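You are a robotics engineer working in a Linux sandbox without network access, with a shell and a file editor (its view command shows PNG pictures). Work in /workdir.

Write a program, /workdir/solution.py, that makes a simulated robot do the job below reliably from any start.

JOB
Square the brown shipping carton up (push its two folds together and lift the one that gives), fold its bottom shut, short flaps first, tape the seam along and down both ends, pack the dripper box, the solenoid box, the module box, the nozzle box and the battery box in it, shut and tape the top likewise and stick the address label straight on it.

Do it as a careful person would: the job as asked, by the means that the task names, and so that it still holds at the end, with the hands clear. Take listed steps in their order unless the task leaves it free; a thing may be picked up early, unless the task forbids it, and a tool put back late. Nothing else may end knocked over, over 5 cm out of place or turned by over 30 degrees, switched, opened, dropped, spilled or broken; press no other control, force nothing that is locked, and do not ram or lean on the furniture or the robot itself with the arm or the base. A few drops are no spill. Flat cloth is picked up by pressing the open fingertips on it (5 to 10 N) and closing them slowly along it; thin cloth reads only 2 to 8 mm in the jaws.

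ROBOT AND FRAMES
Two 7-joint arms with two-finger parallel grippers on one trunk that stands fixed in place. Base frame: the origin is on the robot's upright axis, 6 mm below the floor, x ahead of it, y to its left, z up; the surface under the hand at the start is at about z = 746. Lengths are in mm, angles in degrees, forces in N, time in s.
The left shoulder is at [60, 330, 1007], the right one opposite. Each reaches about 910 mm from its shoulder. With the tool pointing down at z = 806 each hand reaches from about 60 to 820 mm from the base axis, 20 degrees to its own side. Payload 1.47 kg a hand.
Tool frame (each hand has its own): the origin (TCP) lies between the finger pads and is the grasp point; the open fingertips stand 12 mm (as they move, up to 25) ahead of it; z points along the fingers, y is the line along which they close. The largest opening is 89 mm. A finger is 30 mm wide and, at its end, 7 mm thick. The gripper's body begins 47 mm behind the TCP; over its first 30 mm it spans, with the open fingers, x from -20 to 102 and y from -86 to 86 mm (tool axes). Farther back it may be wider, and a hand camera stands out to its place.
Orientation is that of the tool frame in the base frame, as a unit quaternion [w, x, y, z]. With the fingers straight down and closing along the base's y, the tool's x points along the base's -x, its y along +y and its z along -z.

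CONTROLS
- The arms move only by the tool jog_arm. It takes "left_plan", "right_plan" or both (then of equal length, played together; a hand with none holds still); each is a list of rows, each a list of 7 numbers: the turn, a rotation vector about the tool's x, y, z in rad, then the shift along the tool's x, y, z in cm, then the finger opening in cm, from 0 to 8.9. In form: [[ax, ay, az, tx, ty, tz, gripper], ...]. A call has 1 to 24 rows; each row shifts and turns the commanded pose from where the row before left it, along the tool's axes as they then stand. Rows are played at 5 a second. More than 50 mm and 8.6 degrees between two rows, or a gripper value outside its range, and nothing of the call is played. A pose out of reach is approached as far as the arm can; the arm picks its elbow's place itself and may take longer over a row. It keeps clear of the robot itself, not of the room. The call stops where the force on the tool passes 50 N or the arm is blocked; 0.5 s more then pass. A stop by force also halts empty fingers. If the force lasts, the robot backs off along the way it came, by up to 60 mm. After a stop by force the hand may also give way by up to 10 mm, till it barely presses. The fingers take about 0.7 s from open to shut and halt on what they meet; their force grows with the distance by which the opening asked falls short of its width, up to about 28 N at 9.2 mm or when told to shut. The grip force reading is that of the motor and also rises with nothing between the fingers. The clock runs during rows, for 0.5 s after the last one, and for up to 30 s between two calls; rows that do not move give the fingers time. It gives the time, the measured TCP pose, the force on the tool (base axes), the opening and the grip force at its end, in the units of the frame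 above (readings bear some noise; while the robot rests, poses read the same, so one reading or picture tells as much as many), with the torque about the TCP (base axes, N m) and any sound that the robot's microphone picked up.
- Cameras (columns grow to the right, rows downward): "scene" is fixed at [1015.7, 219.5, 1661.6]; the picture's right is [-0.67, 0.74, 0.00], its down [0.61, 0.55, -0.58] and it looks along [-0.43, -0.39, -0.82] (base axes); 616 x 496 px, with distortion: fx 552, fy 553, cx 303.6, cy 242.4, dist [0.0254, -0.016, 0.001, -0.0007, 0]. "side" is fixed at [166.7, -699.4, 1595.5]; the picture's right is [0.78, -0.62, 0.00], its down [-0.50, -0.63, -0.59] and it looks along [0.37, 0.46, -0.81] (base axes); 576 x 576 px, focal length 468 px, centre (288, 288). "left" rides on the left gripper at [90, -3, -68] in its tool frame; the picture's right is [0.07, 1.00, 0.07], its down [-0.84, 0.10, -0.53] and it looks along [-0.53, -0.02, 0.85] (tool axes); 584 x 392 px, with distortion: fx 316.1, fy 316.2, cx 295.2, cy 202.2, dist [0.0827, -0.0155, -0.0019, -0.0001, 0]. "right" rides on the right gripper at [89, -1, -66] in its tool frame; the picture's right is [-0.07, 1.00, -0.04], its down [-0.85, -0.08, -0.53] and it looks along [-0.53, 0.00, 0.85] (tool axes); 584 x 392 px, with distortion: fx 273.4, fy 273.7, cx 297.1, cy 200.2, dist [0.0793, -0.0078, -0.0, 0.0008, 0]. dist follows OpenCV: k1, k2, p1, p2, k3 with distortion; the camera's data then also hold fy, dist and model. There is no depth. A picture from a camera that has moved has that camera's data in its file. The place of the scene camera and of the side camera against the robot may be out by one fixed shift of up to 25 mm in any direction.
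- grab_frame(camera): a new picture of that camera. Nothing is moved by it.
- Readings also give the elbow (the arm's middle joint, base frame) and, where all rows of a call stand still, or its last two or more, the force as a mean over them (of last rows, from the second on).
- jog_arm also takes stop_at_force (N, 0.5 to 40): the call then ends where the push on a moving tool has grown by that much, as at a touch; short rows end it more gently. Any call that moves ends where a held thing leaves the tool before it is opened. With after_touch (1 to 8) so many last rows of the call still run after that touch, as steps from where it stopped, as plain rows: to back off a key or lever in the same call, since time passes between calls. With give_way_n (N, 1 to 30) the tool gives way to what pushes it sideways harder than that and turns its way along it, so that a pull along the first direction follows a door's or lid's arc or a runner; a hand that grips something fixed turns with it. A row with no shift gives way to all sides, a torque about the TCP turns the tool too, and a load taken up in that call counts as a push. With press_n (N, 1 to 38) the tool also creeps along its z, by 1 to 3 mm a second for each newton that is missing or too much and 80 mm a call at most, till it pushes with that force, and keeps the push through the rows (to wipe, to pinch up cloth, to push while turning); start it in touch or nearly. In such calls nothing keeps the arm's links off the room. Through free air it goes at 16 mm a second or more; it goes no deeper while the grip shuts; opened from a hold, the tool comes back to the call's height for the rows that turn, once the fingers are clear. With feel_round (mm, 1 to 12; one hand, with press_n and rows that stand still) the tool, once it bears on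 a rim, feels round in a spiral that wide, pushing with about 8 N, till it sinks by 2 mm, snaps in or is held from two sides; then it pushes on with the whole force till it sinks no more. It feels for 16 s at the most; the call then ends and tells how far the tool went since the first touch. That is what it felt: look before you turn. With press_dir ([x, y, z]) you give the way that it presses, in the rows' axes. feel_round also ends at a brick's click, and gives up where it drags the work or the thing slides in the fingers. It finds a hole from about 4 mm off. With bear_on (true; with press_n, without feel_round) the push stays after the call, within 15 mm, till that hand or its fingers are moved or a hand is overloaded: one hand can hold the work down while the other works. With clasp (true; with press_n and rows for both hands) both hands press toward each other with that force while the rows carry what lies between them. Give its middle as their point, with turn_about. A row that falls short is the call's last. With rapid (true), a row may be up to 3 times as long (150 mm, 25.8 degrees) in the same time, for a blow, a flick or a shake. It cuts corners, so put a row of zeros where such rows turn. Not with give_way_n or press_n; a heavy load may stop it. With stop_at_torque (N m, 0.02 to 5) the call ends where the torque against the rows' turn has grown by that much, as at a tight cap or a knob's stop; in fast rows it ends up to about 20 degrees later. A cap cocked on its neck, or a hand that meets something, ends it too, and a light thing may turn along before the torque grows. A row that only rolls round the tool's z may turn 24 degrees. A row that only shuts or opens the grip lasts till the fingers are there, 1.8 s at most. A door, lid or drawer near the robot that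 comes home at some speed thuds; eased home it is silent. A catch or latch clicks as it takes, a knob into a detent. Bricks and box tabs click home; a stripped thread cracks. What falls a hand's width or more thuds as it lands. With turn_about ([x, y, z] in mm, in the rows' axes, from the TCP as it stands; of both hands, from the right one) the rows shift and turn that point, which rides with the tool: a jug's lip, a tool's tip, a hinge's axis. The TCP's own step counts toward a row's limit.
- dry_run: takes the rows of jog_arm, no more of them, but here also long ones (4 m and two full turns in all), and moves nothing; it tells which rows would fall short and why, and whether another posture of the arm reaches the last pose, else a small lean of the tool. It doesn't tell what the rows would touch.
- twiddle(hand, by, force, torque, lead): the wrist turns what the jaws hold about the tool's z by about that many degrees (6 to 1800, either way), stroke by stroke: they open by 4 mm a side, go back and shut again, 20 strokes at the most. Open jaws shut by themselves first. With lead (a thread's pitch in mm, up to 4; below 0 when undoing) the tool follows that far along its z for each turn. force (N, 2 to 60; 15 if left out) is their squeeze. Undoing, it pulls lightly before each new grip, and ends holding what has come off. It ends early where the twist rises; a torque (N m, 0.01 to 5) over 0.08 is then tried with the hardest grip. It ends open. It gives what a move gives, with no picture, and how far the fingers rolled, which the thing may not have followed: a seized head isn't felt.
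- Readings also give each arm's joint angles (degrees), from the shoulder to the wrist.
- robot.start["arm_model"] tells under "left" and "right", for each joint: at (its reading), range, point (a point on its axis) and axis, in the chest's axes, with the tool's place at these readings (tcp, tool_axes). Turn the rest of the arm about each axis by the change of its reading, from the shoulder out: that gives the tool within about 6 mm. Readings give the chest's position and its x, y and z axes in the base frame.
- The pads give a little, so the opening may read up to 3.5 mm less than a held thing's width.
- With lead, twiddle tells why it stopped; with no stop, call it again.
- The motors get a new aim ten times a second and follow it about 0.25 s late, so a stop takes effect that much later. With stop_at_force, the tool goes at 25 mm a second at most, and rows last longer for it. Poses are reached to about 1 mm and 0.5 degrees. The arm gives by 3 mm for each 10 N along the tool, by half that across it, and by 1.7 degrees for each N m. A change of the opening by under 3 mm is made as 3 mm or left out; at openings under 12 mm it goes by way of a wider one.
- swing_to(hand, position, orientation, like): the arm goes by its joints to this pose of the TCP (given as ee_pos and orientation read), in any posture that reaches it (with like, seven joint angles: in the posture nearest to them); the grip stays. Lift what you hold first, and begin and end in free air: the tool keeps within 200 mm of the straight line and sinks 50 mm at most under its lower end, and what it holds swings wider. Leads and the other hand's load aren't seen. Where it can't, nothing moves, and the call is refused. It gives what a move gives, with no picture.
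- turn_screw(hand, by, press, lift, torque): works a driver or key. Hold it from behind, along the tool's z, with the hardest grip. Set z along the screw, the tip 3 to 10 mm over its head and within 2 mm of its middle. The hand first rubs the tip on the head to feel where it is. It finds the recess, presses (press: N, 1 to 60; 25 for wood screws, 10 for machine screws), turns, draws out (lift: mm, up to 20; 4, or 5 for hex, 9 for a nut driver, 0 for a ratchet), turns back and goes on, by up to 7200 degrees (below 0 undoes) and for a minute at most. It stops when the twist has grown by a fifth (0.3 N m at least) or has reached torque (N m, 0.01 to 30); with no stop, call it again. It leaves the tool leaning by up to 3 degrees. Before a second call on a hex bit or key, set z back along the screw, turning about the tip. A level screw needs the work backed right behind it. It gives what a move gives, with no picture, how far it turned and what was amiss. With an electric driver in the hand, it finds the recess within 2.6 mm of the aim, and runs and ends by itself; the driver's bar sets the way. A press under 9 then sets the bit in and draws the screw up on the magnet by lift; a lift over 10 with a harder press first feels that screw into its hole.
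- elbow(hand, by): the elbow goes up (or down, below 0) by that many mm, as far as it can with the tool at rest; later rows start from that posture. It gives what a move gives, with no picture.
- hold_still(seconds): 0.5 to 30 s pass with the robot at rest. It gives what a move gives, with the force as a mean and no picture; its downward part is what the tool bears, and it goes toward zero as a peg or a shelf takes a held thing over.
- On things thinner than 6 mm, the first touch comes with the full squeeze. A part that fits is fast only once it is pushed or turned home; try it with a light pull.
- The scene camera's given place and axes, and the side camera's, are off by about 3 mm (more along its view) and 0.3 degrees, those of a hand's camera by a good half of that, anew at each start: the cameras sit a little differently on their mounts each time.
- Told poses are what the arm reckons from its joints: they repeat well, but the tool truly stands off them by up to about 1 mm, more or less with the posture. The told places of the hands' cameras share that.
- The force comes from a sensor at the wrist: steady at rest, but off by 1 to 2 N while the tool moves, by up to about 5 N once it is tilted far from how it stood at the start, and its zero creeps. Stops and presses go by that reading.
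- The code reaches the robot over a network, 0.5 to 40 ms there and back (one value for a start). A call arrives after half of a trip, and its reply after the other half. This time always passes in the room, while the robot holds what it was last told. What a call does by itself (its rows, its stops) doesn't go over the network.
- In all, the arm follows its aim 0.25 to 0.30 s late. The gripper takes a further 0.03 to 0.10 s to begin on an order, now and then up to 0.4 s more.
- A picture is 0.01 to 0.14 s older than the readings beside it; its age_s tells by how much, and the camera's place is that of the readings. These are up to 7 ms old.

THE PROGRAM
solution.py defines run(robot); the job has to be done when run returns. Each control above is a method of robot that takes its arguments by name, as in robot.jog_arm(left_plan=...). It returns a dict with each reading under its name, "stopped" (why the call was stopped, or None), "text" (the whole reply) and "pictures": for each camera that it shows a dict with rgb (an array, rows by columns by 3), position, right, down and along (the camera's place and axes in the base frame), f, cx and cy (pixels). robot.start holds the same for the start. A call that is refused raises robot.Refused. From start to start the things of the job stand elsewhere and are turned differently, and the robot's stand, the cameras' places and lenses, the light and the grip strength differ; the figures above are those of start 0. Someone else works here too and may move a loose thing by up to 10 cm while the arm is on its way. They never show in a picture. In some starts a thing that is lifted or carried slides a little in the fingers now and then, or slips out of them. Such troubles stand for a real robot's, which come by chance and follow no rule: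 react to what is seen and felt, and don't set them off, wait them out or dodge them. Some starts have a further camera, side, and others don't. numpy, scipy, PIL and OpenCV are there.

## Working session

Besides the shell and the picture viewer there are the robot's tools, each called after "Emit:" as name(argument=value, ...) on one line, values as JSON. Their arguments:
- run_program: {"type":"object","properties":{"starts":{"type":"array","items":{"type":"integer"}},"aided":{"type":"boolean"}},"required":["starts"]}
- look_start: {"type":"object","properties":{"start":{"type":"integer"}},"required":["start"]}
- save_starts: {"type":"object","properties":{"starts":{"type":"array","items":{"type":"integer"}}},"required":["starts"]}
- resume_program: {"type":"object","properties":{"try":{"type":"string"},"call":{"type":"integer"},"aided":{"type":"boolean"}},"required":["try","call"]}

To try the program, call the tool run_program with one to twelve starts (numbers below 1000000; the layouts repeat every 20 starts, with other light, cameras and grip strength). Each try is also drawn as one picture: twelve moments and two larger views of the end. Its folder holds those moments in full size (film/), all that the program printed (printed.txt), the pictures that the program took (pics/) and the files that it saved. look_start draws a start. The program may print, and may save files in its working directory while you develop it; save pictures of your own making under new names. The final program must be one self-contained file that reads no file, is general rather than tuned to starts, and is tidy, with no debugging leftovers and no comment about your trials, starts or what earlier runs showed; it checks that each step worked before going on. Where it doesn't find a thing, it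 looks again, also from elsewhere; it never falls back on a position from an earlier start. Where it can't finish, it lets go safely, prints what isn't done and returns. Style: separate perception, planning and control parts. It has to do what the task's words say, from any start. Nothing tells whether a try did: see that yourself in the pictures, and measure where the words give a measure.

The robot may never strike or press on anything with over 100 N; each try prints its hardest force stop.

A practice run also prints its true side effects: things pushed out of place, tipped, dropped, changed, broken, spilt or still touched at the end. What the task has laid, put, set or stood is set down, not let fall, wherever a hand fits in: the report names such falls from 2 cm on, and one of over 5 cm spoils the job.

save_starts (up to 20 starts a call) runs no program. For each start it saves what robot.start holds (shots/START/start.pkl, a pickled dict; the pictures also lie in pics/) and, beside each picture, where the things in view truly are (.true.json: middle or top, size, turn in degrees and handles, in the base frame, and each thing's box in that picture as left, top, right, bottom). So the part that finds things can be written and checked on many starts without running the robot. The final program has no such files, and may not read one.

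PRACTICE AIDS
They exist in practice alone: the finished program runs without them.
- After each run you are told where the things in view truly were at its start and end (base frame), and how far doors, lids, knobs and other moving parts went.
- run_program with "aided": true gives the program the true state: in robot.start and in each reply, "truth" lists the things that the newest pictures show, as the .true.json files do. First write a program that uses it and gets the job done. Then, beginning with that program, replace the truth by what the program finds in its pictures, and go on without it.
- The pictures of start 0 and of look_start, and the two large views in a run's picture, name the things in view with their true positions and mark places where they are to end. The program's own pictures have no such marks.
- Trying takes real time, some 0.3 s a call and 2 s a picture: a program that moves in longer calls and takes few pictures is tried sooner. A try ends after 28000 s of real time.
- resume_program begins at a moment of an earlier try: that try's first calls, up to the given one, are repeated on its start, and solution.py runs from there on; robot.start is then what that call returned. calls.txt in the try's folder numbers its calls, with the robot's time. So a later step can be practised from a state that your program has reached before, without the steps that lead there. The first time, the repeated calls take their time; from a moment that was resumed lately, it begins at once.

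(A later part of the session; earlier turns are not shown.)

```bash
cd /workdir && cat parts/22_things.py parts/24_carton.py
```

```text
COLOURS = {"dripper": (-0.45, 0.42), "solenoid": (0.68, 0.12), "module": (-0.45, 0.02), "nozzle": (-0.28, -0.40),
           "battery": (0.14, 0.9), "tape": (0.42, 0.66), "grey": (0.0, 0.0)}


def wood_tone(view):
    warm = view.tones[(view.free > 0) & (view.tones[..., 1:].sum(-1) > 0.2)]
    return np.median(warm, 0) if len(warm) > 500 else vec(4.7, 0.16, 0.26)


def colour_masks(view):
    """For each of the known colours, and for wood or board, the pixels that are nearest to it."""
    if view.masks is None:
        wood = wood_tone(view)
        cast = np.clip(wood[1:] - (0.15, 0.24), -0.12, 0.12) / 2
        palette = {**{name: cast + colour for name, colour in COLOURS.items()}, "wood": wood[1:]}
        nearest = np.argmin([np.square(view.tones[..., 1:] - colour.astype(np.float32)).sum(-1) for colour in palette.values()], 0)
        view.masks = {name: nearest == i for i, name in enumerate(palette)}
        view.masks["white"] = view.masks["grey"] & (view.tones[..., 0] > wood[0] + 0.15)
        view.masks["dark"] = view.masks["grey"] & (view.tones[..., 0] < wood[0] - 0.15)
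    return view.masks


def blobs(view, mask, z, least_area):
    """The middles of a mask's patches on a level, with their areas there."""
    mask = cv2.morphologyEx((mask * view.free).astype(np.uint8), cv2.MORPH_OPEN, np.ones((3, 3)))
    _, _, stats, middles = cv2.connectedComponentsWithStats(mask)
    if len(middles) < 2:
        return []
    points = view.on_level(middles[1:], z)
    areas = stats[1:, cv2.CC_STAT_AREA] * (view.depth(points) / view.K[0, 0]) ** 2
    return [(area, point) for area, point in zip(areas, points)
            if area > least_area and 0 < view.depth(point) < 900 and point[0] > 150]


def seeds(views, masks, z, least_area, apart, most):
    """A few separate places where the masks have large patches."""
    found = []
    for _, point in sorted((blob for pair in zip(views, masks) for blob in blobs(*pair, z, least_area)), key=lambda b: -b[0]):
        if all(norm(point - other) > apart for other in found):
            found.append(point)
    return found[:most]


class Outlines:
    """Tells how much weight of some pictures lies within the outlines of convex shapes."""

    def __init__(self, views, weights):
        self.views = views
        self.sums = [np.pad(np.cumsum(weight * view.free, 1, dtype=np.float32), ((1, 1), (0, 0)))
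                     for view, weight in zip(views, weights)]

    def weight(self, points, about):
        """The weight within the outline of some points, per square mm at the distance of `about`."""
        total = 0.0
        for view, sums in zip(self.views, self.sums):
            if view.depth(about) > 60:
                hull = cv2.convexHull(view.project(points).astype(np.float32))[:, 0]
                sides = np.roll(hull, -1, 0) - hull
                pixels = hull + sides * np.linspace(1 / 64, 63 / 64, 32)[:, None, None] + (-0.5, 1)
                running = ndimage.map_coordinates(sums, pixels.T[::-1], order=1, mode="nearest").mean(1)
                total += running @ sides[:, 1] * (view.depth(about) / view.K[0, 0]) ** 2
        return total


def climb(score, starts, steps, keep=2):
    """The best score near the most promising starts, and the parameters that give it."""
    results = []
    for start in sorted(starts, key=score)[-keep:]:
        simplex = np.vstack([np.zeros(len(steps)), np.eye(len(steps))])
        result = optimize.minimize(lambda x: -score(start + x * steps), simplex[0], method="Nelder-Mead",
                                   options={"initial_simplex": simplex, "xatol": 0.02, "fatol": np.inf, "maxfev": 250})
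        results.append((-result.fun, start + result.x * steps))
    return max(results, key=lambda result: result[0])


def share(views, name, points):
    """The largest part of some points that one of the views shows in a colour."""
    return max(np.mean(view.sees(points) * view.sample(points, colour_masks(view)[name].astype(np.float32))) for view in views)


def find_box(views, name, level, elsewhere=()):
    """A box that lies on any of its faces, outside some blocks; None if it is not to be seen."""
    found = []
    for seed in seeds(views, [colour_masks(view)[name] for view in views], level + 25, 500, 50, 5):
        if any(block.distance(seed) < 0 for block in elsewhere):
            continue
        seeing = [view for view in views if view.sees(seed[None])[0]] or views
        outlines = Outlines(seeing, [1.15 * masks[name] - 0.85 * masks["wood"] + 0.3 * masks["white"] - 0.15
                                     for masks in map(colour_masks, seeing)])
        for order, odds in (((0, 1, 2), 1.0), ((0, 2, 1), 0.93), ((1, 2, 0), 0.93)):
            def box(x):
                half = BOX_SIZES[name][list(order)] * np.clip(x[3], 0.88, 1.12) / 2
                return placed(x, level + half[2], x[2], half)
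            score, best = climb(lambda x: outlines.weight(box(x).corners(), seed),
                                [vec(*seed[:2], yaw, 1) for yaw in range(0, 180, 15)], vec(6, 6, 8, 0.05))
            if share(seeing, name, box(best).points(8)) > 0.3:
                found.append((odds * score / len(seeing), box(best)))
    return max(found, key=lambda pair: pair[0], default=(0, None))[1]


def gun_parts(gun):
    """The red hub's face, the red handle, and a ring on the face of the roll of tape."""
    circle = np.array([heading(angle) for angle in range(0, 360, 20)])
    parts = (GUN_ROLL + 37 * circle - 27 * Z, spanning((-150, -23), (6.5, 26.5), (-14, 14)).corners(), GUN_ROLL + 46 * circle - 25 * Z)
    return [gun.centre + part @ gun.R.T for part in parts]


def fit_gun(views, gun_of, starts, steps):
    about = gun_of(starts[0]).at(*GUN_ROLL)
    outlines = Outlines(views, [2.0 * colour_masks(view)["solenoid"] - 1 for view in views])
    score, best = climb(lambda x: sum(outlines.weight(part, about) for part in gun_parts(gun_of(x))[:2]), starts, steps)
    return score, gun_of(best)


def find_gun(views, level):
    def gun_of(x):
        R = rot(Z, x[2]) @ rot(X, 180)
        return Block(at_height(x, level + GUN_HALF[2]) - R @ GUN_ROLL, R, GUN_HALF)

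    found = []
    for seed in seeds(views, [colour_masks(view)["solenoid"] for view in views], level + 56, 1500, 50, 4):
        score, gun = fit_gun(views, gun_of, [vec(*seed[:2], yaw) for yaw in range(0, 360, 6)], vec(5, 5, 3))
        hub, handle = (part.mean(0) + (part - part.mean(0)) * 0.7 for part in gun_parts(gun)[:2])
        if min(share(views, "solenoid", hub), share(views, "solenoid", handle)) >= 0.5:
            found.append((score, gun))
    return max(found, key=lambda pair: pair[0], default=(0, None))[1]


def feeder_under(label):
    return Block(label.at(25.5, 0, -FEEDER_HALF[2]), label.R, FEEDER_HALF)


def over_bench(view, bench):
    """The pixels that look onto the bench, or onto something that stands on it."""
    mask = np.zeros(view.free.shape, np.uint8)
    points = Block(bench.at(0, 0, bench.half[2]), bench.R, (bench.half - 12) * (1, 1, 0)).points(20)
    cv2.fillConvexPoly(mask, cv2.convexHull(view.project(points[view.depth(points) > 100]).astype(np.int32)), 1)
    return mask > 0


def find_label(views, bench):
    """The white label on its dark feeder."""
    z = bench.at(0, 0, bench.half[2])[2] + 2 * FEEDER_HALF[2] + 0.4
    masks, zones = [colour_masks(view) for view in views], [over_bench(view, bench) for view in views]
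    white = Outlines(views, [2.0 * cv2.morphologyEx(mask["white"].astype(np.uint8), cv2.MORPH_CLOSE, np.ones((5, 5))) - 1
                             for mask in masks])
    dark = Outlines(views, [(2.0 * mask["dark"] - 1) * zone for mask, zone in zip(masks, zones)])
    found = []
    for seed in seeds(views, [mask["dark"] & zone for mask, zone in zip(masks, zones)], z, 1500, 80, 4):
        def score(x):
            label = placed(x, z, x[2], LABEL_HALF)
            feeder, hidden = feeder_under(label), Block(label.at(12, 0, 0), label.R, LABEL_HALF - 12 * X)
            return (white.weight(label.corners(), seed)
                    + 0.3 * (dark.weight(feeder.corners(), seed) - dark.weight(hidden.corners(), seed)))

        middles = [point for point in seeds(views, [mask["white"] for mask in masks], z, 2000, 25, 30) if norm(point - seed) < 110]
        if middles:
            value, best = climb(score, [vec(*point[:2], yaw) for point in middles for yaw in range(0, 360, 20)], vec(6, 6, 6), 3)
            label = placed(best, z, best[2], LABEL_HALF)
            rim = Block(label.at(72, 0, 0), label.R, vec(5, 45, 0))
            if share(views, "white", label.points(6)) > 0.35 and share(views, "dark", rim.points(5)) > 0.4:
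                found.append((value, label))
    return max(found, key=lambda pair: pair[0], default=(0, None))[1]


def find_leaflet(views, bench):
    """The leaflet's stand, as a block behind the sheet that leans on it."""
    level, half = bench.at(0, 0, bench.half[2])[2], vec(60, 210, 148)
    zones = [over_bench(view, bench) for view in views]
    masks = [colour_masks(view)["grey"] & ~colour_masks(view)["dark"] & zone for view, zone in zip(views, zones)]
    outlines = Outlines(views, [(2.0 * mask - 1) * zone for mask, zone in zip(masks, zones)])

    def sheet(x, thickness):
        return spanning((0, thickness), (-half[1], half[1]), (0, 2 * half[2]), at_height(x, level), rot(Z, x[2]) @ rot(Y, 27))

    found = []
    for seed in seeds(views, masks, level, 15000, 120, 3):
        starts = [vec(*point[:2], yaw) for yaw in range(-40, 41, 10)
                  for point in level_grid(seed, yaw, (-170, -110, -50), (-120, -60, 0, 60, 120)).reshape(-1, 3)]
        found.append(climb(lambda x: outlines.weight(sheet(x, 0).points(150), bench.centre), starts, vec(25, 25, 5)))
    score, best = max(found, key=lambda pair: pair[0], default=(0, None))
    return sheet(best, 2 * half[0]) if score > 0 else None


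def pieces(*corners, length=45):
    """A line through some points, cut into short segments."""
    segments = []
    for a, b in zip(corners, corners[1:]):
        points = np.linspace(a, b, 1 + max(1, round(norm(np.subtract(b, a)) / length)))
        segments += zip(points, points[1:])
    return segments


class Edges:
    """Tells how well straight segments lie on edges of a picture."""

    def __init__(self, view, blur):
        self.view = view
        tones = cv2.GaussianBlur(view.tones * np.float32((1, 2.5, 2)), (0, 0), blur) * math.hypot(blur, 1)
        self.slopes = [slope * view.free[..., None] for slope in np.gradient(tones, axis=(1, 0))]

    def contrast(self, segments):
        """From 0 to 1 for each segment, given by its two ends."""
        ends = self.view.project(segments)
        start, span = ends[..., 0, :], ends[..., 1, :] - ends[..., 0, :]
        pixels = start[..., None, :] + span[..., None, :] * np.linspace(0.06, 0.94, 8)[:, None]
        dx, dy = (sample_pixels(slope, pixels).mean(-2) for slope in self.slopes)
        step = np.linalg.norm(dx * span[..., 1:] - dy * span[..., :1], axis=-1) / (np.linalg.norm(span, axis=-1) + 3)
        return step / (step + 0.025)


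def moved(segments, places):
    """Segments of a thing's own frame, for each of its places (x, y, z, yaw)."""
    places = np.atleast_2d(places)
    turns = Rotation.from_rotvec(np.radians(places[:, 3:]) * Z).as_matrix()
    return np.einsum("nij,skj->nski", turns, np.asarray(segments, float)) + places[:, None, None, :3]


def slot_candidates(views, z):
    """Places and headings of two dark slots in line, as between the flaps of the flat carton."""
    pitch, found = 2.0, []
    grid = level_grid(vec(500, -150, z), 0, *[np.arange(-520, 520, pitch)] * 2)
    darkness, count = 0, 1e-3
    for view in views:
        thin = cv2.morphologyEx(view.tones[..., 0], cv2.MORPH_BLACKHAT, np.ones((11, 11)))
        board = cv2.blur(colour_masks(view)["wood"].astype(np.float32), (21, 21)) > 0.7
        seen = view.sees(grid)
        darkness = darkness + cv2.dilate(view.sample(grid, np.clip(thin - 0.15, 0, 0.4) * board), np.ones((3, 3))) * seen
        count = count + seen
    darkness, middle = (darkness / count).astype(np.float32), (len(grid) - 1) / 2
    for angle in range(0, 180, 2):
        turn = cv2.getRotationMatrix2D((middle, middle), angle, 1)
        line = cv2.blur(cv2.warpAffine(darkness, turn, darkness.shape, flags=cv2.WARP_INVERSE_MAP), (1, int(80 / pitch)))
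        gap = int(FLAP / pitch)
        pair = np.sqrt(np.abs(np.roll(line, gap, 0) * np.roll(line, -gap, 0))) - line
        _, score, _, spot = cv2.minMaxLoc(pair)
        column, row = turn @ (*spot, 1)
        found.append((score, vec(*(grid[0, 0] + pitch * vec(row, column, 0)), angle + 90)))
    return [place for score, place in sorted(found, key=lambda pair: -pair[0])[:3] if score > 0.06]


def find_flat_carton(views, level):
    """The flat carton. Its slots lie nearer to the fold of the short wall, which tells left from right."""
    left, right, wide = 1 - 2 * SIDE, 2 * END - 5, FLAT_HALF[1]
    outline = pieces((0, wide, 0), (right, wide, -2), (right, -wide, -2), (0, -wide, 0),
                     (left, -wide, -6), (left, wide, -6), (0, wide, 0))
    slots = [segment for x in (-2, 2) for side in (-1, 1) for segment in pieces((x, side * 47, 0), (x, side * 131, 0))]
    places = [place + (0, 0, 0, turn) for place in slot_candidates(views, level + 13) for turn in (0, 180)]
    for blur in (2.0, 0.7):
        edges = [Edges(view, blur) for view in views]
        rated = [climb(lambda x: sum(edge.contrast(moved(outline + slots, np.insert(x, 2, level + 13))).sum() for edge in edges),
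                       [np.delete(place, 2)], vec(3, 3, 1)) for place in places]
        places = [np.insert(x, 2, level + 13) for _, x in sorted(rated, key=lambda pair: -pair[0])]
    if not places:
        return None
    *slot, yaw = places[0]
    return placed(slot + heading(yaw) * (left + right) / 2, level + FLAT_HALF[2], wrap(yaw), FLAT_HALF)
```

```bash
cd /workdir && cat parts/30_planning.py parts/50_control.py
```

```text
# ======================================================================================
# PLANNING
# ======================================================================================

class Arm:
    """Kinematics and bulk of one arm. Every method works on many postures at once."""

    HAND_BALLS = np.array([
        (0, -28, -68, 25), (0, 28, -68, 25), (0, -20, -112, 33), (0, 20, -112, 33), (-42, 0, -101, 22),
        (0, 0, -160, 46), (0, 0, -210, 42), (0, 0, -260, 46), (92, 0, -83, 19), (60, 0, -106, 10)], float)
    ARM_RADII = vec(65, 65, 90, 60, 50, 50, 58)

    def __init__(self, model, chest):
        self.rest = vec(*model["at"])
        self.limits = np.array(model["range"], float)
        self.points = np.array(model["point"], float) + chest
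        self.axes = np.array([unit(a) for a in model["axis"]])
        self.tcp = vec(*model["tcp"]) + chest
        self.tool = Rotation.from_matrix(np.array(model["tool_axes"]).T).as_matrix()
        self.skew = [np.cross(np.eye(3), a) for a in self.axes]
        self.shoulder = self.points[0]
        spread = np.random.default_rng(0).uniform(-1, 1, (72, 7))
        self.seeds = vec(0, 0, 0, 110, 0, 50, 0) + spread * vec(130, 70, 130, 50, 150, 90, 160)

    def forward(self, q):
        """TCP, tool axes, and each joint's point and axis."""
        R = np.broadcast_to(np.eye(3), q.shape[:-1] + (3, 3))
        t = np.zeros(q.shape[:-1] + (3,))
        angles = np.radians(q - self.rest)[..., None, None]
        points, axes = [], []
        for i, K in enumerate(self.skew):
            points.append(R @ self.points[i] + t)
            axes.append(R @ self.axes[i])
            a = angles[..., i, :, :]
            R = R @ (np.eye(3) + np.sin(a) * K + (1 - np.cos(a)) * (K @ K))
            t = points[-1] - R @ self.points[i]
        return R @ self.tcp + t, R @ self.tool, np.stack(points, -2), np.stack(axes, -2)

    def converge(self, q, pose, rounds):
        """Move postures to a pose by the least joint motion, as the robot's own control does."""
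        for _ in range(rounds):
            p, R, points, axes = self.forward(q)
            error = np.hstack([(pose.p - p) / 300, Rotation.from_matrix(pose.R @ R.transpose(0, 2, 1)).as_rotvec()])
            size = np.linalg.norm(error, axis=1)
            if size.max() < 2e-3:
                break
            error *= np.minimum(1, 0.4 / np.maximum(size, 1e-9))[:, None]
            Jt = np.concatenate([np.cross(axes, p[:, None] - points) / 300, axes], 2)
            change = Jt @ np.linalg.solve(Jt.transpose(0, 2, 1) @ Jt + 1e-3 * np.eye(6), error[..., None])
            q = np.clip(q + np.degrees(change[..., 0]), self.limits[:, 0], self.limits[:, 1])
        return q, size < 6e-3

    def postures(self, pose, near):
        """A spread of different postures that reach a pose."""
        q, good = self.converge(np.vstack([near, self.seeds]), pose, 40)
        q = q[good]
        return q[np.sort(np.unique(np.round(q / 12), axis=0, return_index=True)[1])]

    def follow(self, q, rows):
        """The postures along the rows from each starting posture, and whether each got through."""
        trail, good = [], np.ones(len(q), bool)
        for pose in rows:
            q = q.copy()
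            if good.any():
                q[good], good[good.copy()] = self.converge(q[good], pose, 5)
            trail.append(q)
        return np.stack(trail, 1), good

    def balls(self, q, opening, load=None):
        """Centres and radii of balls that cover the arm, the hand and what it carries."""
        p, R, points, axes = self.forward(q)
        shoulder, upper, elbow, wrist = (points[..., i, :] for i in (0, 2, 3, 4))
        along = axes[..., 4, :] * np.sign(np.sum(axes[..., 4, :] * (wrist - elbow), -1, keepdims=True))
        arm = np.stack([(shoulder + upper) / 2, upper * .8 + shoulder * .2, elbow,
                        wrist - 235 * along, wrist - 160 * along, wrist - 85 * along, wrist], -2)
        fingers = [(0, side * (opening / 2 + 4), tip_reach(opening) - back, 13) for side in (-1, 1) for back in (14, 38)]
        knuckles = [(0, side * (40 + opening * .38), -46 - opening * .2, 13) for side in (-1, 1)]
        local = np.vstack([self.HAND_BALLS, knuckles, fingers] + ([] if load is None else [load]))
        hand = p[..., None, :] + local[:, :3] @ np.swapaxes(R, -1, -2)
        return np.concatenate([arm, hand], -2), np.concatenate([self.ARM_RADII, local[:, 3]])

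    def self_clearance(self, centres, radii):
        """Gap between the hand and the arm's own column, upper arm and forearm."""
        n = len(self.ARM_RADII)
        gaps = np.linalg.norm(centres[..., n:, None, :] - centres[..., None, :n - 2, :], axis=-1)
        gaps = (gaps - radii[n:, None] - radii[None, :n - 2]).min((-1, -2))
        offset = centres[..., n - 3:, :] - self.shoulder
        offset[..., 2] = np.maximum(offset[..., 2], 0)
        return np.minimum(gaps, (np.linalg.norm(offset, axis=-1) - radii[n - 3:] - 85).min(-1))


class MotionPlanner:
    """Chooses postures and ways that keep the arms within their ranges and off the room.

    `other` is the balls of the other arm in one or more postures. `touched` names the obstacles,
    or the other hand, that the hand itself is meant to come close to; the arm still keeps off them.
    """

    def __init__(self, start):
        chest = vec(*start["chest position"])
        self.arms = {hand: Arm(start["arm_model"][hand], chest) for hand in OTHER}
        self.obstacles = {"mast": Block(chest, np.eye(3), vec(40, 40, 900))}
        self.loads = {LEFT: None, RIGHT: None}

    @staticmethod
    def rows(path, start=None):
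        return densify({0: start or path[0]}, {0: path}, 35, 8)[0]

    def bulk(self, hand, postures, opening):
        few = postures[np.unique(np.linspace(0, len(postures) - 1, 5).astype(int))]
        return self.arms[hand].balls(few, opening, self.loads[hand])

    def clearance(self, hand, q, opening, other=None, touched=()):
        arm, links = self.arms[hand], len(Arm.ARM_RADII)
        centres, radii = arm.balls(q, opening, self.loads[hand])
        gap = arm.self_clearance(centres, radii)
        for theirs in [] if other is None else other[0]:
            apart = distance.cdist(centres.reshape(-1, 3), theirs).reshape(centres.shape[:-1] + (len(theirs),))
            if OTHER[hand] in touched:
                apart[..., links:, links:] = np.inf
            gap = np.minimum(gap, (apart - radii[:, None] - other[1]).min((-1, -2)))
        for name, block in self.obstacles.items():
            count = links if name in touched else None
            gap = np.minimum(gap, (block.distance(centres[..., :count, :]) - radii[:count]).min(-1))
        return gap

    def rate(self, hand, starts, rows, other=None, touched=()):
        """Score the rows as played from each starting posture; above zero means safe."""
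        arm = self.arms[hand]
        trail, good = arm.follow(starts, rows)
        score = np.full(len(starts), -1e3)
        if good.any():
            q = trail[good]
            gap = self.clearance(hand, q, rows[-1].g, other, touched).min(1)
            slack = np.minimum(q - arm.limits[:, 0], arm.limits[:, 1] - q).min((1, 2))
            jump = np.abs(np.diff(np.concatenate([starts[good, None], q], 1), axis=1)).max((1, 2))
            bend = q[..., 3].min(1)
            score[good] = np.min([gap, 1.5 * (slack - 4), 2.5 * (26 - jump), bend - 32], 0)
        return score, trail

    def straight_way(self, hand, q, here, path, other, beside, touched):
        """Poses that lead from here to the start of a path without a change of posture, or None."""
        for rise in (None, 0, 90):
            top = max(here.p[2], path[0].p[2]) + (rise or 0)
            way = [pose._replace(p=at_height(pose.p, top)) for pose in (here, path[0]) if rise is not None] + path[:1]
            score, trail = self.rate(hand, q[None], self.rows(way, here), other)
            if score[0] > 10:
                return way if self.rate(hand, trail[:, -1], self.rows(path), beside, touched)[0][0] > 10 else None
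        return None

    def joint_way(self, hand, start, goal, opening, other):
        """Postures that lead from start to goal by straight moves of the joints, or None."""
        arm = self.arms[hand]
        ends = self.clearance(hand, np.array([start, goal]), opening, other)

        def clear(a, b, gap_a, gap_b):
            t = np.linspace(0, 1, 25)
            q = a[..., None, :] + (b - a)[..., None, :] * t[:, None]
            wanted = np.minimum(20, np.minimum(gap_a - 2 + 60 * t, gap_b - 2 + 60 * (1 - t)))
            return (self.clearance(hand, q, opening, other) >= wanted).all(-1)

        if clear(start, goal, *ends):
            return [goal]
        random = np.random.default_rng(0)
        for spread in (15, 30, 50, 80):
            via = start + (goal - start) * random.uniform(0, 1, (120, 1)) + random.normal(0, spread, (120, 7))
            via = np.clip(via, arm.limits[:, 0] + 8, arm.limits[:, 1] - 8)
            via = via[(self.clearance(hand, via, opening, other) > 25) & (via[:, 3] > 40)]
            if len(via):
                via = via[clear(start, via, ends[0], 99) & clear(via, goal, 99, ends[1])]
            if len(via):
                length = np.linalg.norm(via - start, axis=1) + np.linalg.norm(via - goal, axis=1)
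                return [via[length.argmin()], goal]
        return None

    def best_trails(self, hand, path, near, other=None, touched=()):
        """The series of postures in which a path can be played, the best first, with their scores."""
        arm = self.arms[hand]
        starts = arm.postures(path[0], near)
        if not len(starts):
            return [], []
        score, trail = self.rate(hand, starts, self.rows(path), other, touched)
        elbow = arm.forward(trail)[2][..., 3, 2].min(1) - arm.shoulder[2]
        merit = np.minimum(score, 25) + elbow / 25 - np.abs(starts - near)[:, :6].sum(1) / 45
        order = [i for i in np.argsort(-merit) if score[i] > 0]
        return trail[order], score[order]

    def margin(self, paths, touched=()):
        """How safely the arms could play paths, given by hand, in their best postures."""
        least = np.inf
        for hand, path in paths.items():
            least = min(least, max(self.best_trails(hand, path, self.arms[hand].rest, None, touched)[1], default=0))
            if least <= 0:
                break
        return least

    def safest(self, variants, touched=()):
        """The first list of stages that leaves a good margin, or else the one that leaves the most."""
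        rated = []
        for stages in variants:
            rated.append((self.margin(whole(stages), touched), stages))
            if rated[-1][0] >= 18:
                break
        return max(rated, key=lambda pair: pair[0], default=(0, None))


# ======================================================================================
# CONTROL
# ======================================================================================

class Slipped(Failed):
    """What a hand held has left its fingers."""


class NoWay(Failed):
    """An arm cannot get to where it is wanted."""


class Hands:
    """Moves the two hands by poses in the base frame and keeps their readings."""

    def __init__(self, robot):
        self.robot = robot
        self.reading = robot.start
        self.planner = MotionPlanner(robot.start)
        self.aim = {hand: opened(self.pose(hand), WIDE) for hand in OTHER}

    def call(self, control, **arguments):
        reply = getattr(self.robot, control)(**arguments)
        if "left_ee_pos" in reply:
            self.reading = reply
        return reply

    def pose(self, hand):
        w, x, y, z = self.reading[hand + "_orientation"]
        return Pose(vec(*self.reading[hand + "_ee_pos"]), Rotation.from_quat([x, y, z, w]).as_matrix(), self.width(hand))

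    def width(self, hand):
        return float(self.reading[hand + "_width"])

    def force(self, hand):
        return vec(*self.reading[hand + "_wrist_force"])

    def torque(self, hand):
        return vec(*self.reading[hand + "_torque"])

    def joints(self, hand):
        return vec(*self.reading[hand + "_joint angles"])

    def bulk(self, hand):
        return self.planner.bulk(hand, self.joints(hand)[None], self.width(hand))

    def view(self, picture):
        """A picture, with the parts marked that show the robot itself."""
        view = View(picture)
        for hand in OTHER:
            pose, (centres, radii) = self.pose(hand), self.bulk(hand)
            view.cover(block.carried_by(pose) for block in hand_blocks(pose.g))
            view.cover(Block(centres[0, i], view.axes.T, vec(1, 1, 0.5) * radii[i]) for i in range(len(Arm.ARM_RADII)))
        return view

    def look(self, camera):
        return self.view(self.call("grab_frame", camera=camera)["pictures"][camera])

    def wait(self, seconds):
        self.call("hold_still", seconds=float(seconds))

    def resync(self, hand):
        self.aim[hand] = opened(self.pose(hand), self.aim[hand].g)

    @staticmethod
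    def row(start, goal):
        twist = Rotation.from_matrix(start.R.T @ goal.R).as_rotvec()
        return [*twist.tolist(), *(start.R.T @ (goal.p - start.p) / 10).tolist(), float(goal.g) / 10]

    def move(self, paths, step=40.0, turn=8.0, touch=None):
        """Play paths, given by hand, at `step` mm a row. With `touch`, stop at that force and tell so."""
        paths = {hand: [path] if isinstance(path, Pose) else path for hand, path in paths.items()}
        rows = densify(self.aim, paths, step, turn)
        options = {} if touch is None else {"stop_at_force": float(touch)}
        count = len(next(iter(rows.values())))
        size = math.ceil(count / math.ceil(count / 24))
        for first in range(0, count, size):
            part = {hand: [self.aim[hand]] + rows[hand][first:first + size] for hand in paths}
            plans = {hand + "_plan": list(map(self.row, poses, poses[1:])) for hand, poses in part.items()}
            reply = self.call("jog_arm", **plans, **options)
            self.aim.update({hand: poses[-1] for hand, poses in part.items()})
            trouble = reply["stopped"] or next((key for key in reply if "out of reach" in key), None)
            if trouble:
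                for hand in OTHER:
                    self.resync(hand)
                if touch is not None and "as much as was asked" in trouble:
                    return True
                raise (Slipped if "left the tool" in trouble else Failed)(trouble)
        return False

    def play(self, *stages):
        """Play stages one after the other, and tell whether a touch ended them."""
        return any(self.move(stage.paths, step=stage.step, touch=stage.touch) for stage in stages)

    def bear(self, hand, direction, force, unloaded, travel):
        """Creep till a hand pushes with a force. Unlike a stop at a touch, this keeps the other hand's push."""
        gone = 0.0
        for _ in range(16):
            missing = force - (unloaded - self.force(hand)) @ direction
            if abs(missing) < 0.2 * force:
                return
            step = 3.0 if missing > 0.85 * force else float(np.clip(missing / 1.8, -4, 4))
            gone += step
            if gone > travel:
                break
            self.shift(hand, direction * step)
        raise Failed(f"the {hand} hand finds nothing firm to press on")

    def shift(self, hand, by, **options):
        return self.move({hand: shifted(self.aim[hand], by)}, **options)

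    def grip(self, hand, opening):
        self.move({hand: [opened(self.aim[hand], opening)] * 2})
        return self.width(hand)

    def settle(self, hand, pose):
        """In free air, take out what the hand stands off a pose."""
        actual = self.pose(hand)
        if norm(actual.p - pose.p) > 1.3 or angle_between(actual.R, pose.R) > 0.6 or self.aim[hand].g != pose.g:
            self.resync(hand)
            self.move({hand: pose})

    def swing(self, hand, way):
        """Go through postures by the joints, in stretches short enough to be foreseen."""
        arm = self.planner.arms[hand]
        for goal in way:
            start = self.joints(hand)
            for count in range(1, 9):
                t = np.linspace(0, 1, 8 * count + 1)
                places = arm.forward(start + (goal - start) * t[:, None])[0]
                chords = np.column_stack([np.interp(t, t[::8], places[::8, i]) for i in range(3)])
                if np.linalg.norm(places - chords, axis=1).max() < 120 and (chords - places)[:, 2].max() < 35:
                    break
            for k in range(1, count + 1):
                q = start + (goal - start) * k / count
                p, R = arm.forward(q)[:2]
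                x, y, z, w = Rotation.from_matrix(R).as_quat().tolist()
                reply = self.call("swing_to", hand=hand, position=p.tolist(), orientation=[w, x, y, z], like=q.tolist())
                self.resync(hand)
                if reply["stopped"]:
                    raise (Slipped if "left the tool" in reply["stopped"] else Failed)(reply["stopped"])

    def approach(self, hand, paths, touched=(), beside=None):
        """Bring a hand through free air to the start of one of some paths, in a posture that suits all of it.

        `beside` is where the other arm will be meanwhile, if not where it is. Returns the path's index.
        """
        planner, other = self.planner, self.bulk(OTHER[hand])
        beside = beside or other
        for index, path in enumerate(paths):
            way = planner.straight_way(hand, self.joints(hand), self.aim[hand], path, other, beside, touched)
            if way:
                self.move({hand: way}, step=45)
                self.settle(hand, path[0])
                return index
        for index, path in enumerate(paths):
            for trail in planner.best_trails(hand, path, self.joints(hand), beside, touched)[0][:4]:
                way = planner.joint_way(hand, self.joints(hand), trail[0], self.width(hand), other)
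                if way is None:
                    continue
                try:
                    self.swing(hand, way)
                except self.robot.Refused:
                    continue
                self.settle(hand, path[0])
                return index
        raise NoWay(f"the {hand} arm finds no clear way")

    def park(self, hand):
        """Take a hand out of the other's way, up and to its own side."""
        side = 1 if hand == LEFT else -1
        here = self.aim[hand]
        turns = sorted((frame(X * lean - Z, heading(yaw)) for lean in (0, 0.5) for yaw in range(0, 360, 45)),
                       key=lambda R: angle_between(R, here.R))
        height = self.planner.arms[hand].shoulder[2] + 90
        self.approach(hand, [[Pose(vec(410, side * y, height), R, here.g)] for y in (450, 300) for R in turns[:6]])

    def approach_both(self, paths, touched=()):
        """Bring both hands to the starts of paths that they are to play together."""
        touched = (*touched, LEFT, RIGHT)
        for first, clear_away in ((LEFT, False), (RIGHT, False), (LEFT, True), (RIGHT, True)):
            second = OTHER[first]
            trails = self.planner.best_trails(second, paths[second], self.joints(second), None, touched)[0]
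            if not len(trails):
                break
            try:
                if clear_away:
                    self.park(second)
                self.approach(first, [paths[first]], touched, self.planner.bulk(second, trails[0], paths[second][-1].g))
                trail = self.planner.arms[first].follow(self.joints(first)[None], self.planner.rows(paths[first]))[0][0]
                self.approach(second, [paths[second]], touched, self.planner.bulk(first, trail, paths[first][-1].g))
                return
            except NoWay:
                continue
        raise NoWay("the arms find no clear way")

    def look_at(self, hand, target, reach, slants=(-Z,)):
        """A picture of a point from a distance, along one of some directions."""
        poses = [pose for slant in slants for pose in viewing_poses(target, reach, slant, self.aim[hand])]
        self.approach(hand, [[pose] for pose in poses])
        return self.look(hand)
```

```bash
cd /workdir && cat parts/40_moves.py
```

```text
Stage = namedtuple("Stage", "paths step touch", defaults=(40.0, None))
Stage.__doc__ = "Paths by hand, played together at `step` mm a row; a force of `touch` ends them."


def whole(stages):
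    paths = {}
    for stage in stages:
        for hand, path in stage.paths.items():
            paths.setdefault(hand, []).extend(path)
    return paths


def both(pose_of, *arguments):
    """The same path for either hand: one pose for each tuple of arguments."""
    return {hand: [pose_of(hand, *values) for values in arguments] for hand in OTHER}


def sweep(first, last, step=10):
    return np.linspace(first, last, 1 + math.ceil(abs(last - first) / step))


def leaning(x, lean):
    """Tool axes with the fingers down, tipped by an angle toward x, the side of the camera."""
    return frame(x * sind(lean) - Z * cosd(lean), x)


def viewing_poses(target, reach, direction, near):
    """Poses from which a hand's camera sees a point along a direction, those most like a given pose first."""
    camera, sight = vec(90, 0, -67), rot(Y, -24)
    turns = [frame(direction, heading(yaw)) @ sight.T for yaw in range(0, 360, 45)]
    turns.sort(key=lambda R: angle_between(R, near.R))
    return [Pose(target - unit(direction) * reach - R @ camera, R, WIDE) for R in turns]


def upright_turns(near):
    return sorted((leaning(heading(yaw), 0) for yaw in range(0, 360, 45)), key=lambda R: angle_between(R, near.R))


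def room_at(points, bench, things):
    """How far points lie from the nearest thing, and within the bench's edges."""
    inside = (bench.half - np.abs((points - bench.centre) @ bench.R))[..., :2].min(-1)
    return np.min([thing.distance(points) for thing in things], 0), inside


def free_spots(bench, things, near, radius):
    """Points of the bench with room around them, the roomier and nearer ones first."""
    points = Block(bench.at(0, 0, bench.half[2]), bench.R, bench.half * (1, 1, 0)).points(20)
    room = np.minimum(*room_at(points + Z * 5, bench, things))
    order = np.argsort(np.linalg.norm((points - near)[:, :2], axis=1) / 4 - np.minimum(room, radius + 40))
    return points[order[room[order] > radius]]


def standing_places(bench, things):
    """Free places for the carton, from the one that suits two arms best to ones that differ more from it."""
    level, ideal, scale = bench.at(0, 0, bench.half[2])[2], vec(480, -165, -80), vec(45, 45, 9)
    ring = Block(np.zeros(3), np.eye(3), vec(END + 12, STANDING, 0)).points(25)
    chosen = []
    for place in sorted(map(np.array, itertools.product(range(390, 631, 15), range(-300, 1, 15), range(-100, -54, 5))),
                        key=lambda place: norm((place - ideal) / scale)):
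        if len(chosen) < 20 and all(norm((place - other) / scale) > 0.8 for other in chosen):
            carton = carton_at(place, level + 20, place[2])
            if (room_at(carton.corners(), bench, things[:1])[1].min() > 15
                    and room_at(carton.centre + ring @ carton.R.T, bench, things)[0].min() > 12):
                chosen.append(place)
    return [carton_at(place, level + STANDING, place[2]) for place in chosen]


def hand_gap(pose, blocks):
    """The least distance between the gripper and some blocks."""
    parts = hand_blocks(pose.g)
    points = pose.p + np.vstack([part.points(10 if i < 4 else 25) for i, part in enumerate(parts)]) @ pose.R.T
    return min((block.distance(points).min() for block in blocks), default=np.inf)


def squaring_stages(flat, slide, flips):
    """Push the folds together, lift the right one, and bend the walls past square so that they stay up.

    The carton slides to the right as it rises, which leaves the left hand room to lean away from it.
    """
    u, v = flat.R[:, 0], flat.R[:, 1]

    def finger(hand, angle, along, up, tilt):
        fold = flat.at(slide * min(1, (1 - cosd(angle)) / (1 - cosd(80))) - flat.half[0], 0, 2 - flat.half[2])
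        R = rot(v, OUTWARD[hand] * tilt) @ frame(-Z, v * flips[hand])
        return tip_pose(fold + u * along + Z * up, R, y=-7 * OUTWARD[hand] * np.sign(R[:, 1] @ u))

    def at_fold(hand, angle, squeeze=0, above=0):
        if hand == RIGHT:
            return finger(hand, angle, 222 + 180 * cosd(angle) - squeeze, 180 * sind(angle) - 6 + above, 0)
        tilt = np.clip(angle - 35, 0, 45)
        return finger(hand, angle, squeeze, 14 * sind(tilt) + above, tilt)

    def at_wall(angle, radius=None, tilt=None):
        radius, tilt = radius or 150 - (angle - 108) * 0.3, tilt or min(55, 150 - angle)
        return finger(RIGHT, 90, 222 + radius * cosd(angle), radius * sind(angle), tilt)

    return [
        Stage(both(at_fold, (2, -7, 90), (2, -7, 16))),
        Stage(both(at_fold, (2, -7)), 5, 5),
        Stage(both(at_fold, (2, 15)), 4),
        Stage(both(at_fold, (5, 15), (8, 14), (12, 10), (16, 7), (20, 4), (30, 2)), 5),
        Stage(both(at_fold, *[(angle,) for angle in sweep(35, 80, 5)]), 12),
        Stage({RIGHT: [at_wall(80, 174, tilt) for tilt in (15, 30, 45)] + [
            at_wall(angle, radius, 45) for angle, radius in ((85, 168), (90, 162), (95, 160), (100, 158), (105, 155))]}, 10),
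        Stage({LEFT: [at_fold(LEFT, 80, -10)], RIGHT: [at_wall(108)]}, 4),
        Stage({LEFT: [at_fold(LEFT, 80, -80, 65), at_fold(LEFT, 80, -130, 210)]}),
        Stage({RIGHT: [at_wall(angle) for angle in sweep(110, 140, 5)]}, 10),
        Stage({RIGHT: [at_wall(angle) for angle in sweep(135, 70, 5)]}, 14)]


def tipping_stages(start, goal, level, azimuth, turn, flip):
    """Clasp the carton by its end walls, lift it, tip it about its length and set it down."""

    def clasp(hand, share, z, gap):
        u = heading(start.yaw + wrap(goal.yaw - start.yaw) * share)
        up = rot(-u, azimuth + turn * share) @ Z
        centre = at_height(start.centre + (goal.centre - start.centre) * share, z)
        return tip_pose(centre + OUTWARD[hand] * u * (END + 1 + gap), frame(-OUTWARD[hand] * u - up, up * flip), 60, x=15 * flip)

    first, high, last = start.centre[2], level + 180, goal.centre[2]
    return [
        Stage(both(clasp, (0, first + 70, 50), (0, first, 22))),
        Stage(both(clasp, (0, first, -7)), 6),
        Stage(both(clasp, (0, first + 10, -7), *[(share, high, -7) for share in np.linspace(0, 1, 16)], (1, last + 7, -7)), 15),
        Stage(both(clasp, (1, last - 10, -7)), 3, 2),
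        Stage(both(clasp, (1, last, 14)), 7),
        Stage(both(clasp, (1, last + 15, 25), (1, last + 70, 50)))]


def tipping_variants(start, goal, level, turn):
    """Ways to tip the carton; hands that end low stay nearly upright, to keep the knuckles off the bench."""
    ends = (30, 15) if goal.centre[2] - level < LYING - 10 else (60, 45, 30) if turn > 0 else (30, 45, 60)
    return [tipping_stages(start, goal, level, math.copysign(end, turn) - turn, turn, flip) for flip in (-1, 1) for end in ends]


class Flaps:
    """Poses for folding the upper flaps of the carton and for holding them shut."""

    def __init__(self, carton):
        self.carton = carton
        self.u, self.n = carton.R[:, 0], carton.R[:, 1]
        self.low = leaning(self.u * cosd(33) - self.n * sind(33), 55)

    def face(self, out, angle, radius, along=0):
        """A point on the outside of the flap of the wall that faces `out`, and the normal there."""
        reach, hinge = (END, SHORT_HINGE) if abs(out @ self.u) > 0.5 else (SIDE, LONG_HINGE)
        normal = out * cosd(angle) + Z * sind(angle)
        return (self.carton.at(along, 0, hinge) + out * reach + (Z * cosd(angle) - out * sind(angle)) * radius + 2 * normal,
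                normal)

    def short(self, hand, angle, above=0):
        R = leaning(self.u, 28 if hand == LEFT else -15)
        return shifted(touching(*self.face(OUTWARD[hand] * self.u, angle, 60), R), Z * above)

    def across_short(self, above):
        """Wide open over both short flaps, leaning back from the far long flap."""
        R = leaning(self.n, 22)
        return shifted(touching(self.carton.at(0, 15, SHORT_HINGE + 2), Z, R, WIDE), Z * above - self.n * min(above, 60) * 0.4)

    def far(self, angle, above=0):
        return shifted(touching(*self.face(self.n, angle, 62 - max(angle - 45, 0) * 0.2, -65), self.low), Z * above)

    def near(self, angle, above=0, lean=0):
        """The jaws straddle the near flap's edge, so that they end on both sides of the seam."""
        R, opening = leaning(self.u, lean), 40 if angle > 0 else 70
        point = self.face(-self.n, angle, 70, 50)[0] + Z * (above + 15 * abs(sind(lean)))
        return tip_pose(point, R, opening, y=-opening / 2 * np.sign(R[:, 1] @ self.n))

    def on_seam(self, above):
        return tip_pose(self.carton.at(-80, 0, LID + above), self.low, 56, x=-15)

    def on_corner(self, above):
        return tip_pose(self.carton.at(-80, 66, LID + above), self.low, 0, x=-15)

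    def holding_path(self):
        return [self.far(90, 25), self.on_seam(25), self.on_seam(-4), self.on_seam(20), self.on_corner(20),
                self.on_corner(-4), self.on_corner(90)]

    def creasing_stages(self, angle):
        return [Stage(both(self.short, (-22, 80), (-22,))),
                Stage(both(self.short, *[(a,) for a in sweep(-10, angle)]), 10),
                Stage(both(self.short, *[(a,) for a in sweep(angle, 40, 20)], (40, 100)))]

    def closing_stages(self):
        """The right hand keeps the short flaps down till the far long flap has come over them."""
        return [Stage({LEFT: [self.far(-22, 85), self.far(-22)], RIGHT: [self.across_short(135), self.across_short(55)]}),
                Stage({RIGHT: [self.across_short(-7)]}, 10),
                Stage({LEFT: [self.far(angle) for angle in sweep(-10, 45)]}, 8, 14),
                Stage({LEFT: [self.far(50)], RIGHT: [self.across_short(60)]}, 20),
                Stage({RIGHT: [shifted(self.across_short(135), self.u * 40)]}),
                Stage({LEFT: [self.far(angle) for angle in sweep(55, 90)]}, 8)]

    def last_stages(self, lean):
        return [Stage({RIGHT: [self.near(-28, 70, lean), self.near(-28, 8, lean)]}),
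                Stage({RIGHT: [self.near(angle, 0, lean) for angle in sweep(-10, 90)] + [self.near(90, -2, lean)]}, 8)]


def gun_grasps(gun):
    """The hand leans toward the handle's end, so that the handle comes to rest under the gripper."""
    return [Pose(gun.at(*GUN_GRIP), leaning(gun.R[:, 0], lean), 56) for lean in (44, 36, 28)]


def gun_as_held():
    gun = Block(np.zeros(3), rot(X, 180), GUN_HALF)
    return gun.relative_to(Pose(gun.at(*GUN_GRIP), leaning(X, 46), 0))


def gun_balls(held):
    spots = ((38, -9, 62), (100, 30, 32), (138, 45, 32), (-100, 15, 22), (-135, 15, 22))
    return np.array([[*held.at(x, y, 0), radius] for x, y, radius in spots])


class TapeRun:
    """The way of the gun's roller: up the right wall, along the seam and down the left wall.

    A place on it is the distance to the left of the carton's middle, the height over the lid,
    and the slope of the handle.
    """

    WALL, TOP, TAB, STEEP, SHALLOW = END + 14, 12.0, -55.0, 85, 42

    def __init__(self, carton, held):
        self.carton, self.held = carton, held
        self.ahead = -carton.R[:, 0]

    def pose(self, along, up, slope):
        x = -self.ahead * cosd(slope) - Z * sind(slope)
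        y = self.ahead * sind(slope) - Z * cosd(slope)
        R = np.column_stack([x, y, np.cross(x, y)])
        return self.held.carrier(self.carton.at(-along, 0, LID + up) - R @ GUN_ROLLER, R)

    def place(self, pose):
        offset = self.held.carried_by(pose).at(*GUN_ROLLER) - self.carton.at(0, 0, LID)
        return offset @ self.ahead, offset[2]

    def lead_in(self):
        return [self.pose(-self.WALL - gap, up, self.STEEP) for gap, up in ((55, 40), (30, self.TAB), (7, self.TAB))]

    def climb(self, wall):
        places = ((wall, -2), (wall + 4, 4), (wall + 12, 7), (-85, 7))
        return [self.pose(along, up, self.STEEP) for along, up in places]

    def first_half(self, top):
        return [self.pose(10, top, self.STEEP)]

    def second_half(self, top):
        places = ((105, top), (118, 8), (127, 2), (133, -8), (133, -18))
        return ([self.pose(10 + 95 * share, top, self.STEEP + (self.SHALLOW - self.STEEP) * share) for share in np.arange(1, 8) / 8]
                + [self.pose(along, up, self.SHALLOW) for along, up in places])

    def descent(self, wall):
        return [self.pose(wall, self.TAB, self.SHALLOW)]

    def cut(self):
        """Raising the handle while going back over the carton draws the blade through the tape."""
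        return [self.pose(*place) for place in ((150, self.TAB, self.SHALLOW), (150, -20, self.SHALLOW), (165, 30, self.SHALLOW),
                                                (150, 70, self.STEEP), (-60, 80, self.STEEP))]

    def path(self):
        return (self.lead_in() + self.climb(-self.WALL) + self.first_half(7) + self.second_half(7)
                + self.descent(self.WALL) + self.cut())


class Packing:
    """Where the boxes go, and how the hand gets there between the raised flaps.

    The camera points along the carton. The hand then fits only with its fingertips in a small range,
    which shifts with its lean, so some boxes are pushed to their places after they are set down.
    """

    def __init__(self, carton, packed):
        self.carton, self.packed = carton, packed
        self.floor = 8 - LID

    def target(self, name, half):
        aside = SIDE - 5 - half[1]
        along, across = {"dripper": (53, 0), "solenoid": (-42, aside), "module": (-42, -aside),
                         "nozzle": (-42, 0), "battery": (-42, -3)}[name]
        under = 2 * self.packed["nozzle"].half[2] if name == "battery" else 0
        return vec(along, across, self.floor + under + half[2])

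    def setting_pose(self, name, held, opening):
        """The pose that sets a held box down as near to its place as the hand fits."""
        R = self.carton.R @ rot(Z, 0 if held.R[0, 0] > 0 else 180)
        pose = held.carrier(self.carton.at(*self.target(name, held.half)), R, opening)
        tips = (pose.p + pose.R[:, 2] * tip_reach(opening) - self.carton.centre) @ self.carton.R
        middle = vec(2.1 * math.degrees(math.asin(pose.R[:, 2] @ self.carton.R[:, 0])) - 26, 0, tips[2])
        play = vec(16, SIDE - 59 - 0.38 * opening, 0)
        return shifted(pose, self.carton.R @ (np.clip(tips, middle - play, middle + play) - tips))

    def overhead(self, pose):
        return pose._replace(p=at_height(pose.p, self.carton.centre[2] + STANDING + 75))

    def pushing_path(self, name, box):
        """Over the box, down behind it and onward with shut fingers; None if it needs no push."""
        here = (box.centre - self.carton.centre) @ self.carton.R
        way = self.target(name, box.half) - here
        axis = int(abs(way[1]) > abs(way[0]))
        if abs(way[axis]) < 8:
            return None
        ahead = np.eye(3)[axis] * np.sign(way[axis])

        def finger(advance, height):
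            along, across, _ = here + ahead * (advance - box.half[axis] - (15, 13)[axis])
            R = leaning(self.carton.R[:, 0], (along + 26) / 2.1)
            return touching(self.carton.at(along, across, self.floor + height), Z, R)

        over, length = 2 * box.half[2] + 10, abs(way[axis])
        return [finger(-6, over), finger(-6, 6), finger(length, 6), finger(length - 8, 6), finger(length - 20, over)]


def box_grasps(box, neighbours, leans, crosswise=False):
    """Grips across a box's width, or its length, for which the fingers have room."""
    grasps = []
    for lean, axis, sign, offset in itertools.product(leans, (0, 1) if crosswise else (0,), (1, -1), (0, -12, 12)):
        x, width = box.R[:, axis] * sign, 2 * box.half[1 - axis]
        if lean > 20 and not crosswise:
            offset = -12 - offset / 3
        spot = box.at(0, 0, max(3 - box.half[2], box.half[2] - 27)) + x * offset
        pose = touching(spot, Z, leaning(x, lean), min(width, WIDE))
        for opening in (min(width + 22, WIDE), width + 13, width + 7):
            if width + 7 <= opening <= WIDE and hand_gap(opened(pose, opening), neighbours) > 2:
                grasps.append(opened(pose, opening))
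                break
    return grasps


def label_grasps(label):
    """Nearly level grips on the end of the label that stands out of the feeder."""
    x, y = label.R[:, 0], label.R[:, 1]
    return [tip_pose(label.at(17 - label.half[0], 0, 0), frame(x * cosd(pitch) - Z * sind(pitch), y * side))
            for pitch in (14, 22) for side in (1, -1)]


def work_paths(standing, level):
    """The most demanding paths, by hand, that the work on a carton at some place calls for."""
    upright = carton_at(standing.centre, level + UPRIGHT, standing.yaw)
    for carton in (standing, upright):
        flaps = Flaps(carton)
        yield {LEFT: whole(flaps.closing_stages())[LEFT] + flaps.holding_path(), RIGHT: TapeRun(carton, gun_as_held()).path()}
    deep = Pose(upright.at(-42, 30, -20), leaning(upright.R[:, 0], -8), 50)
    yield {LEFT: [Packing(upright, {}).overhead(deep), deep]}
```

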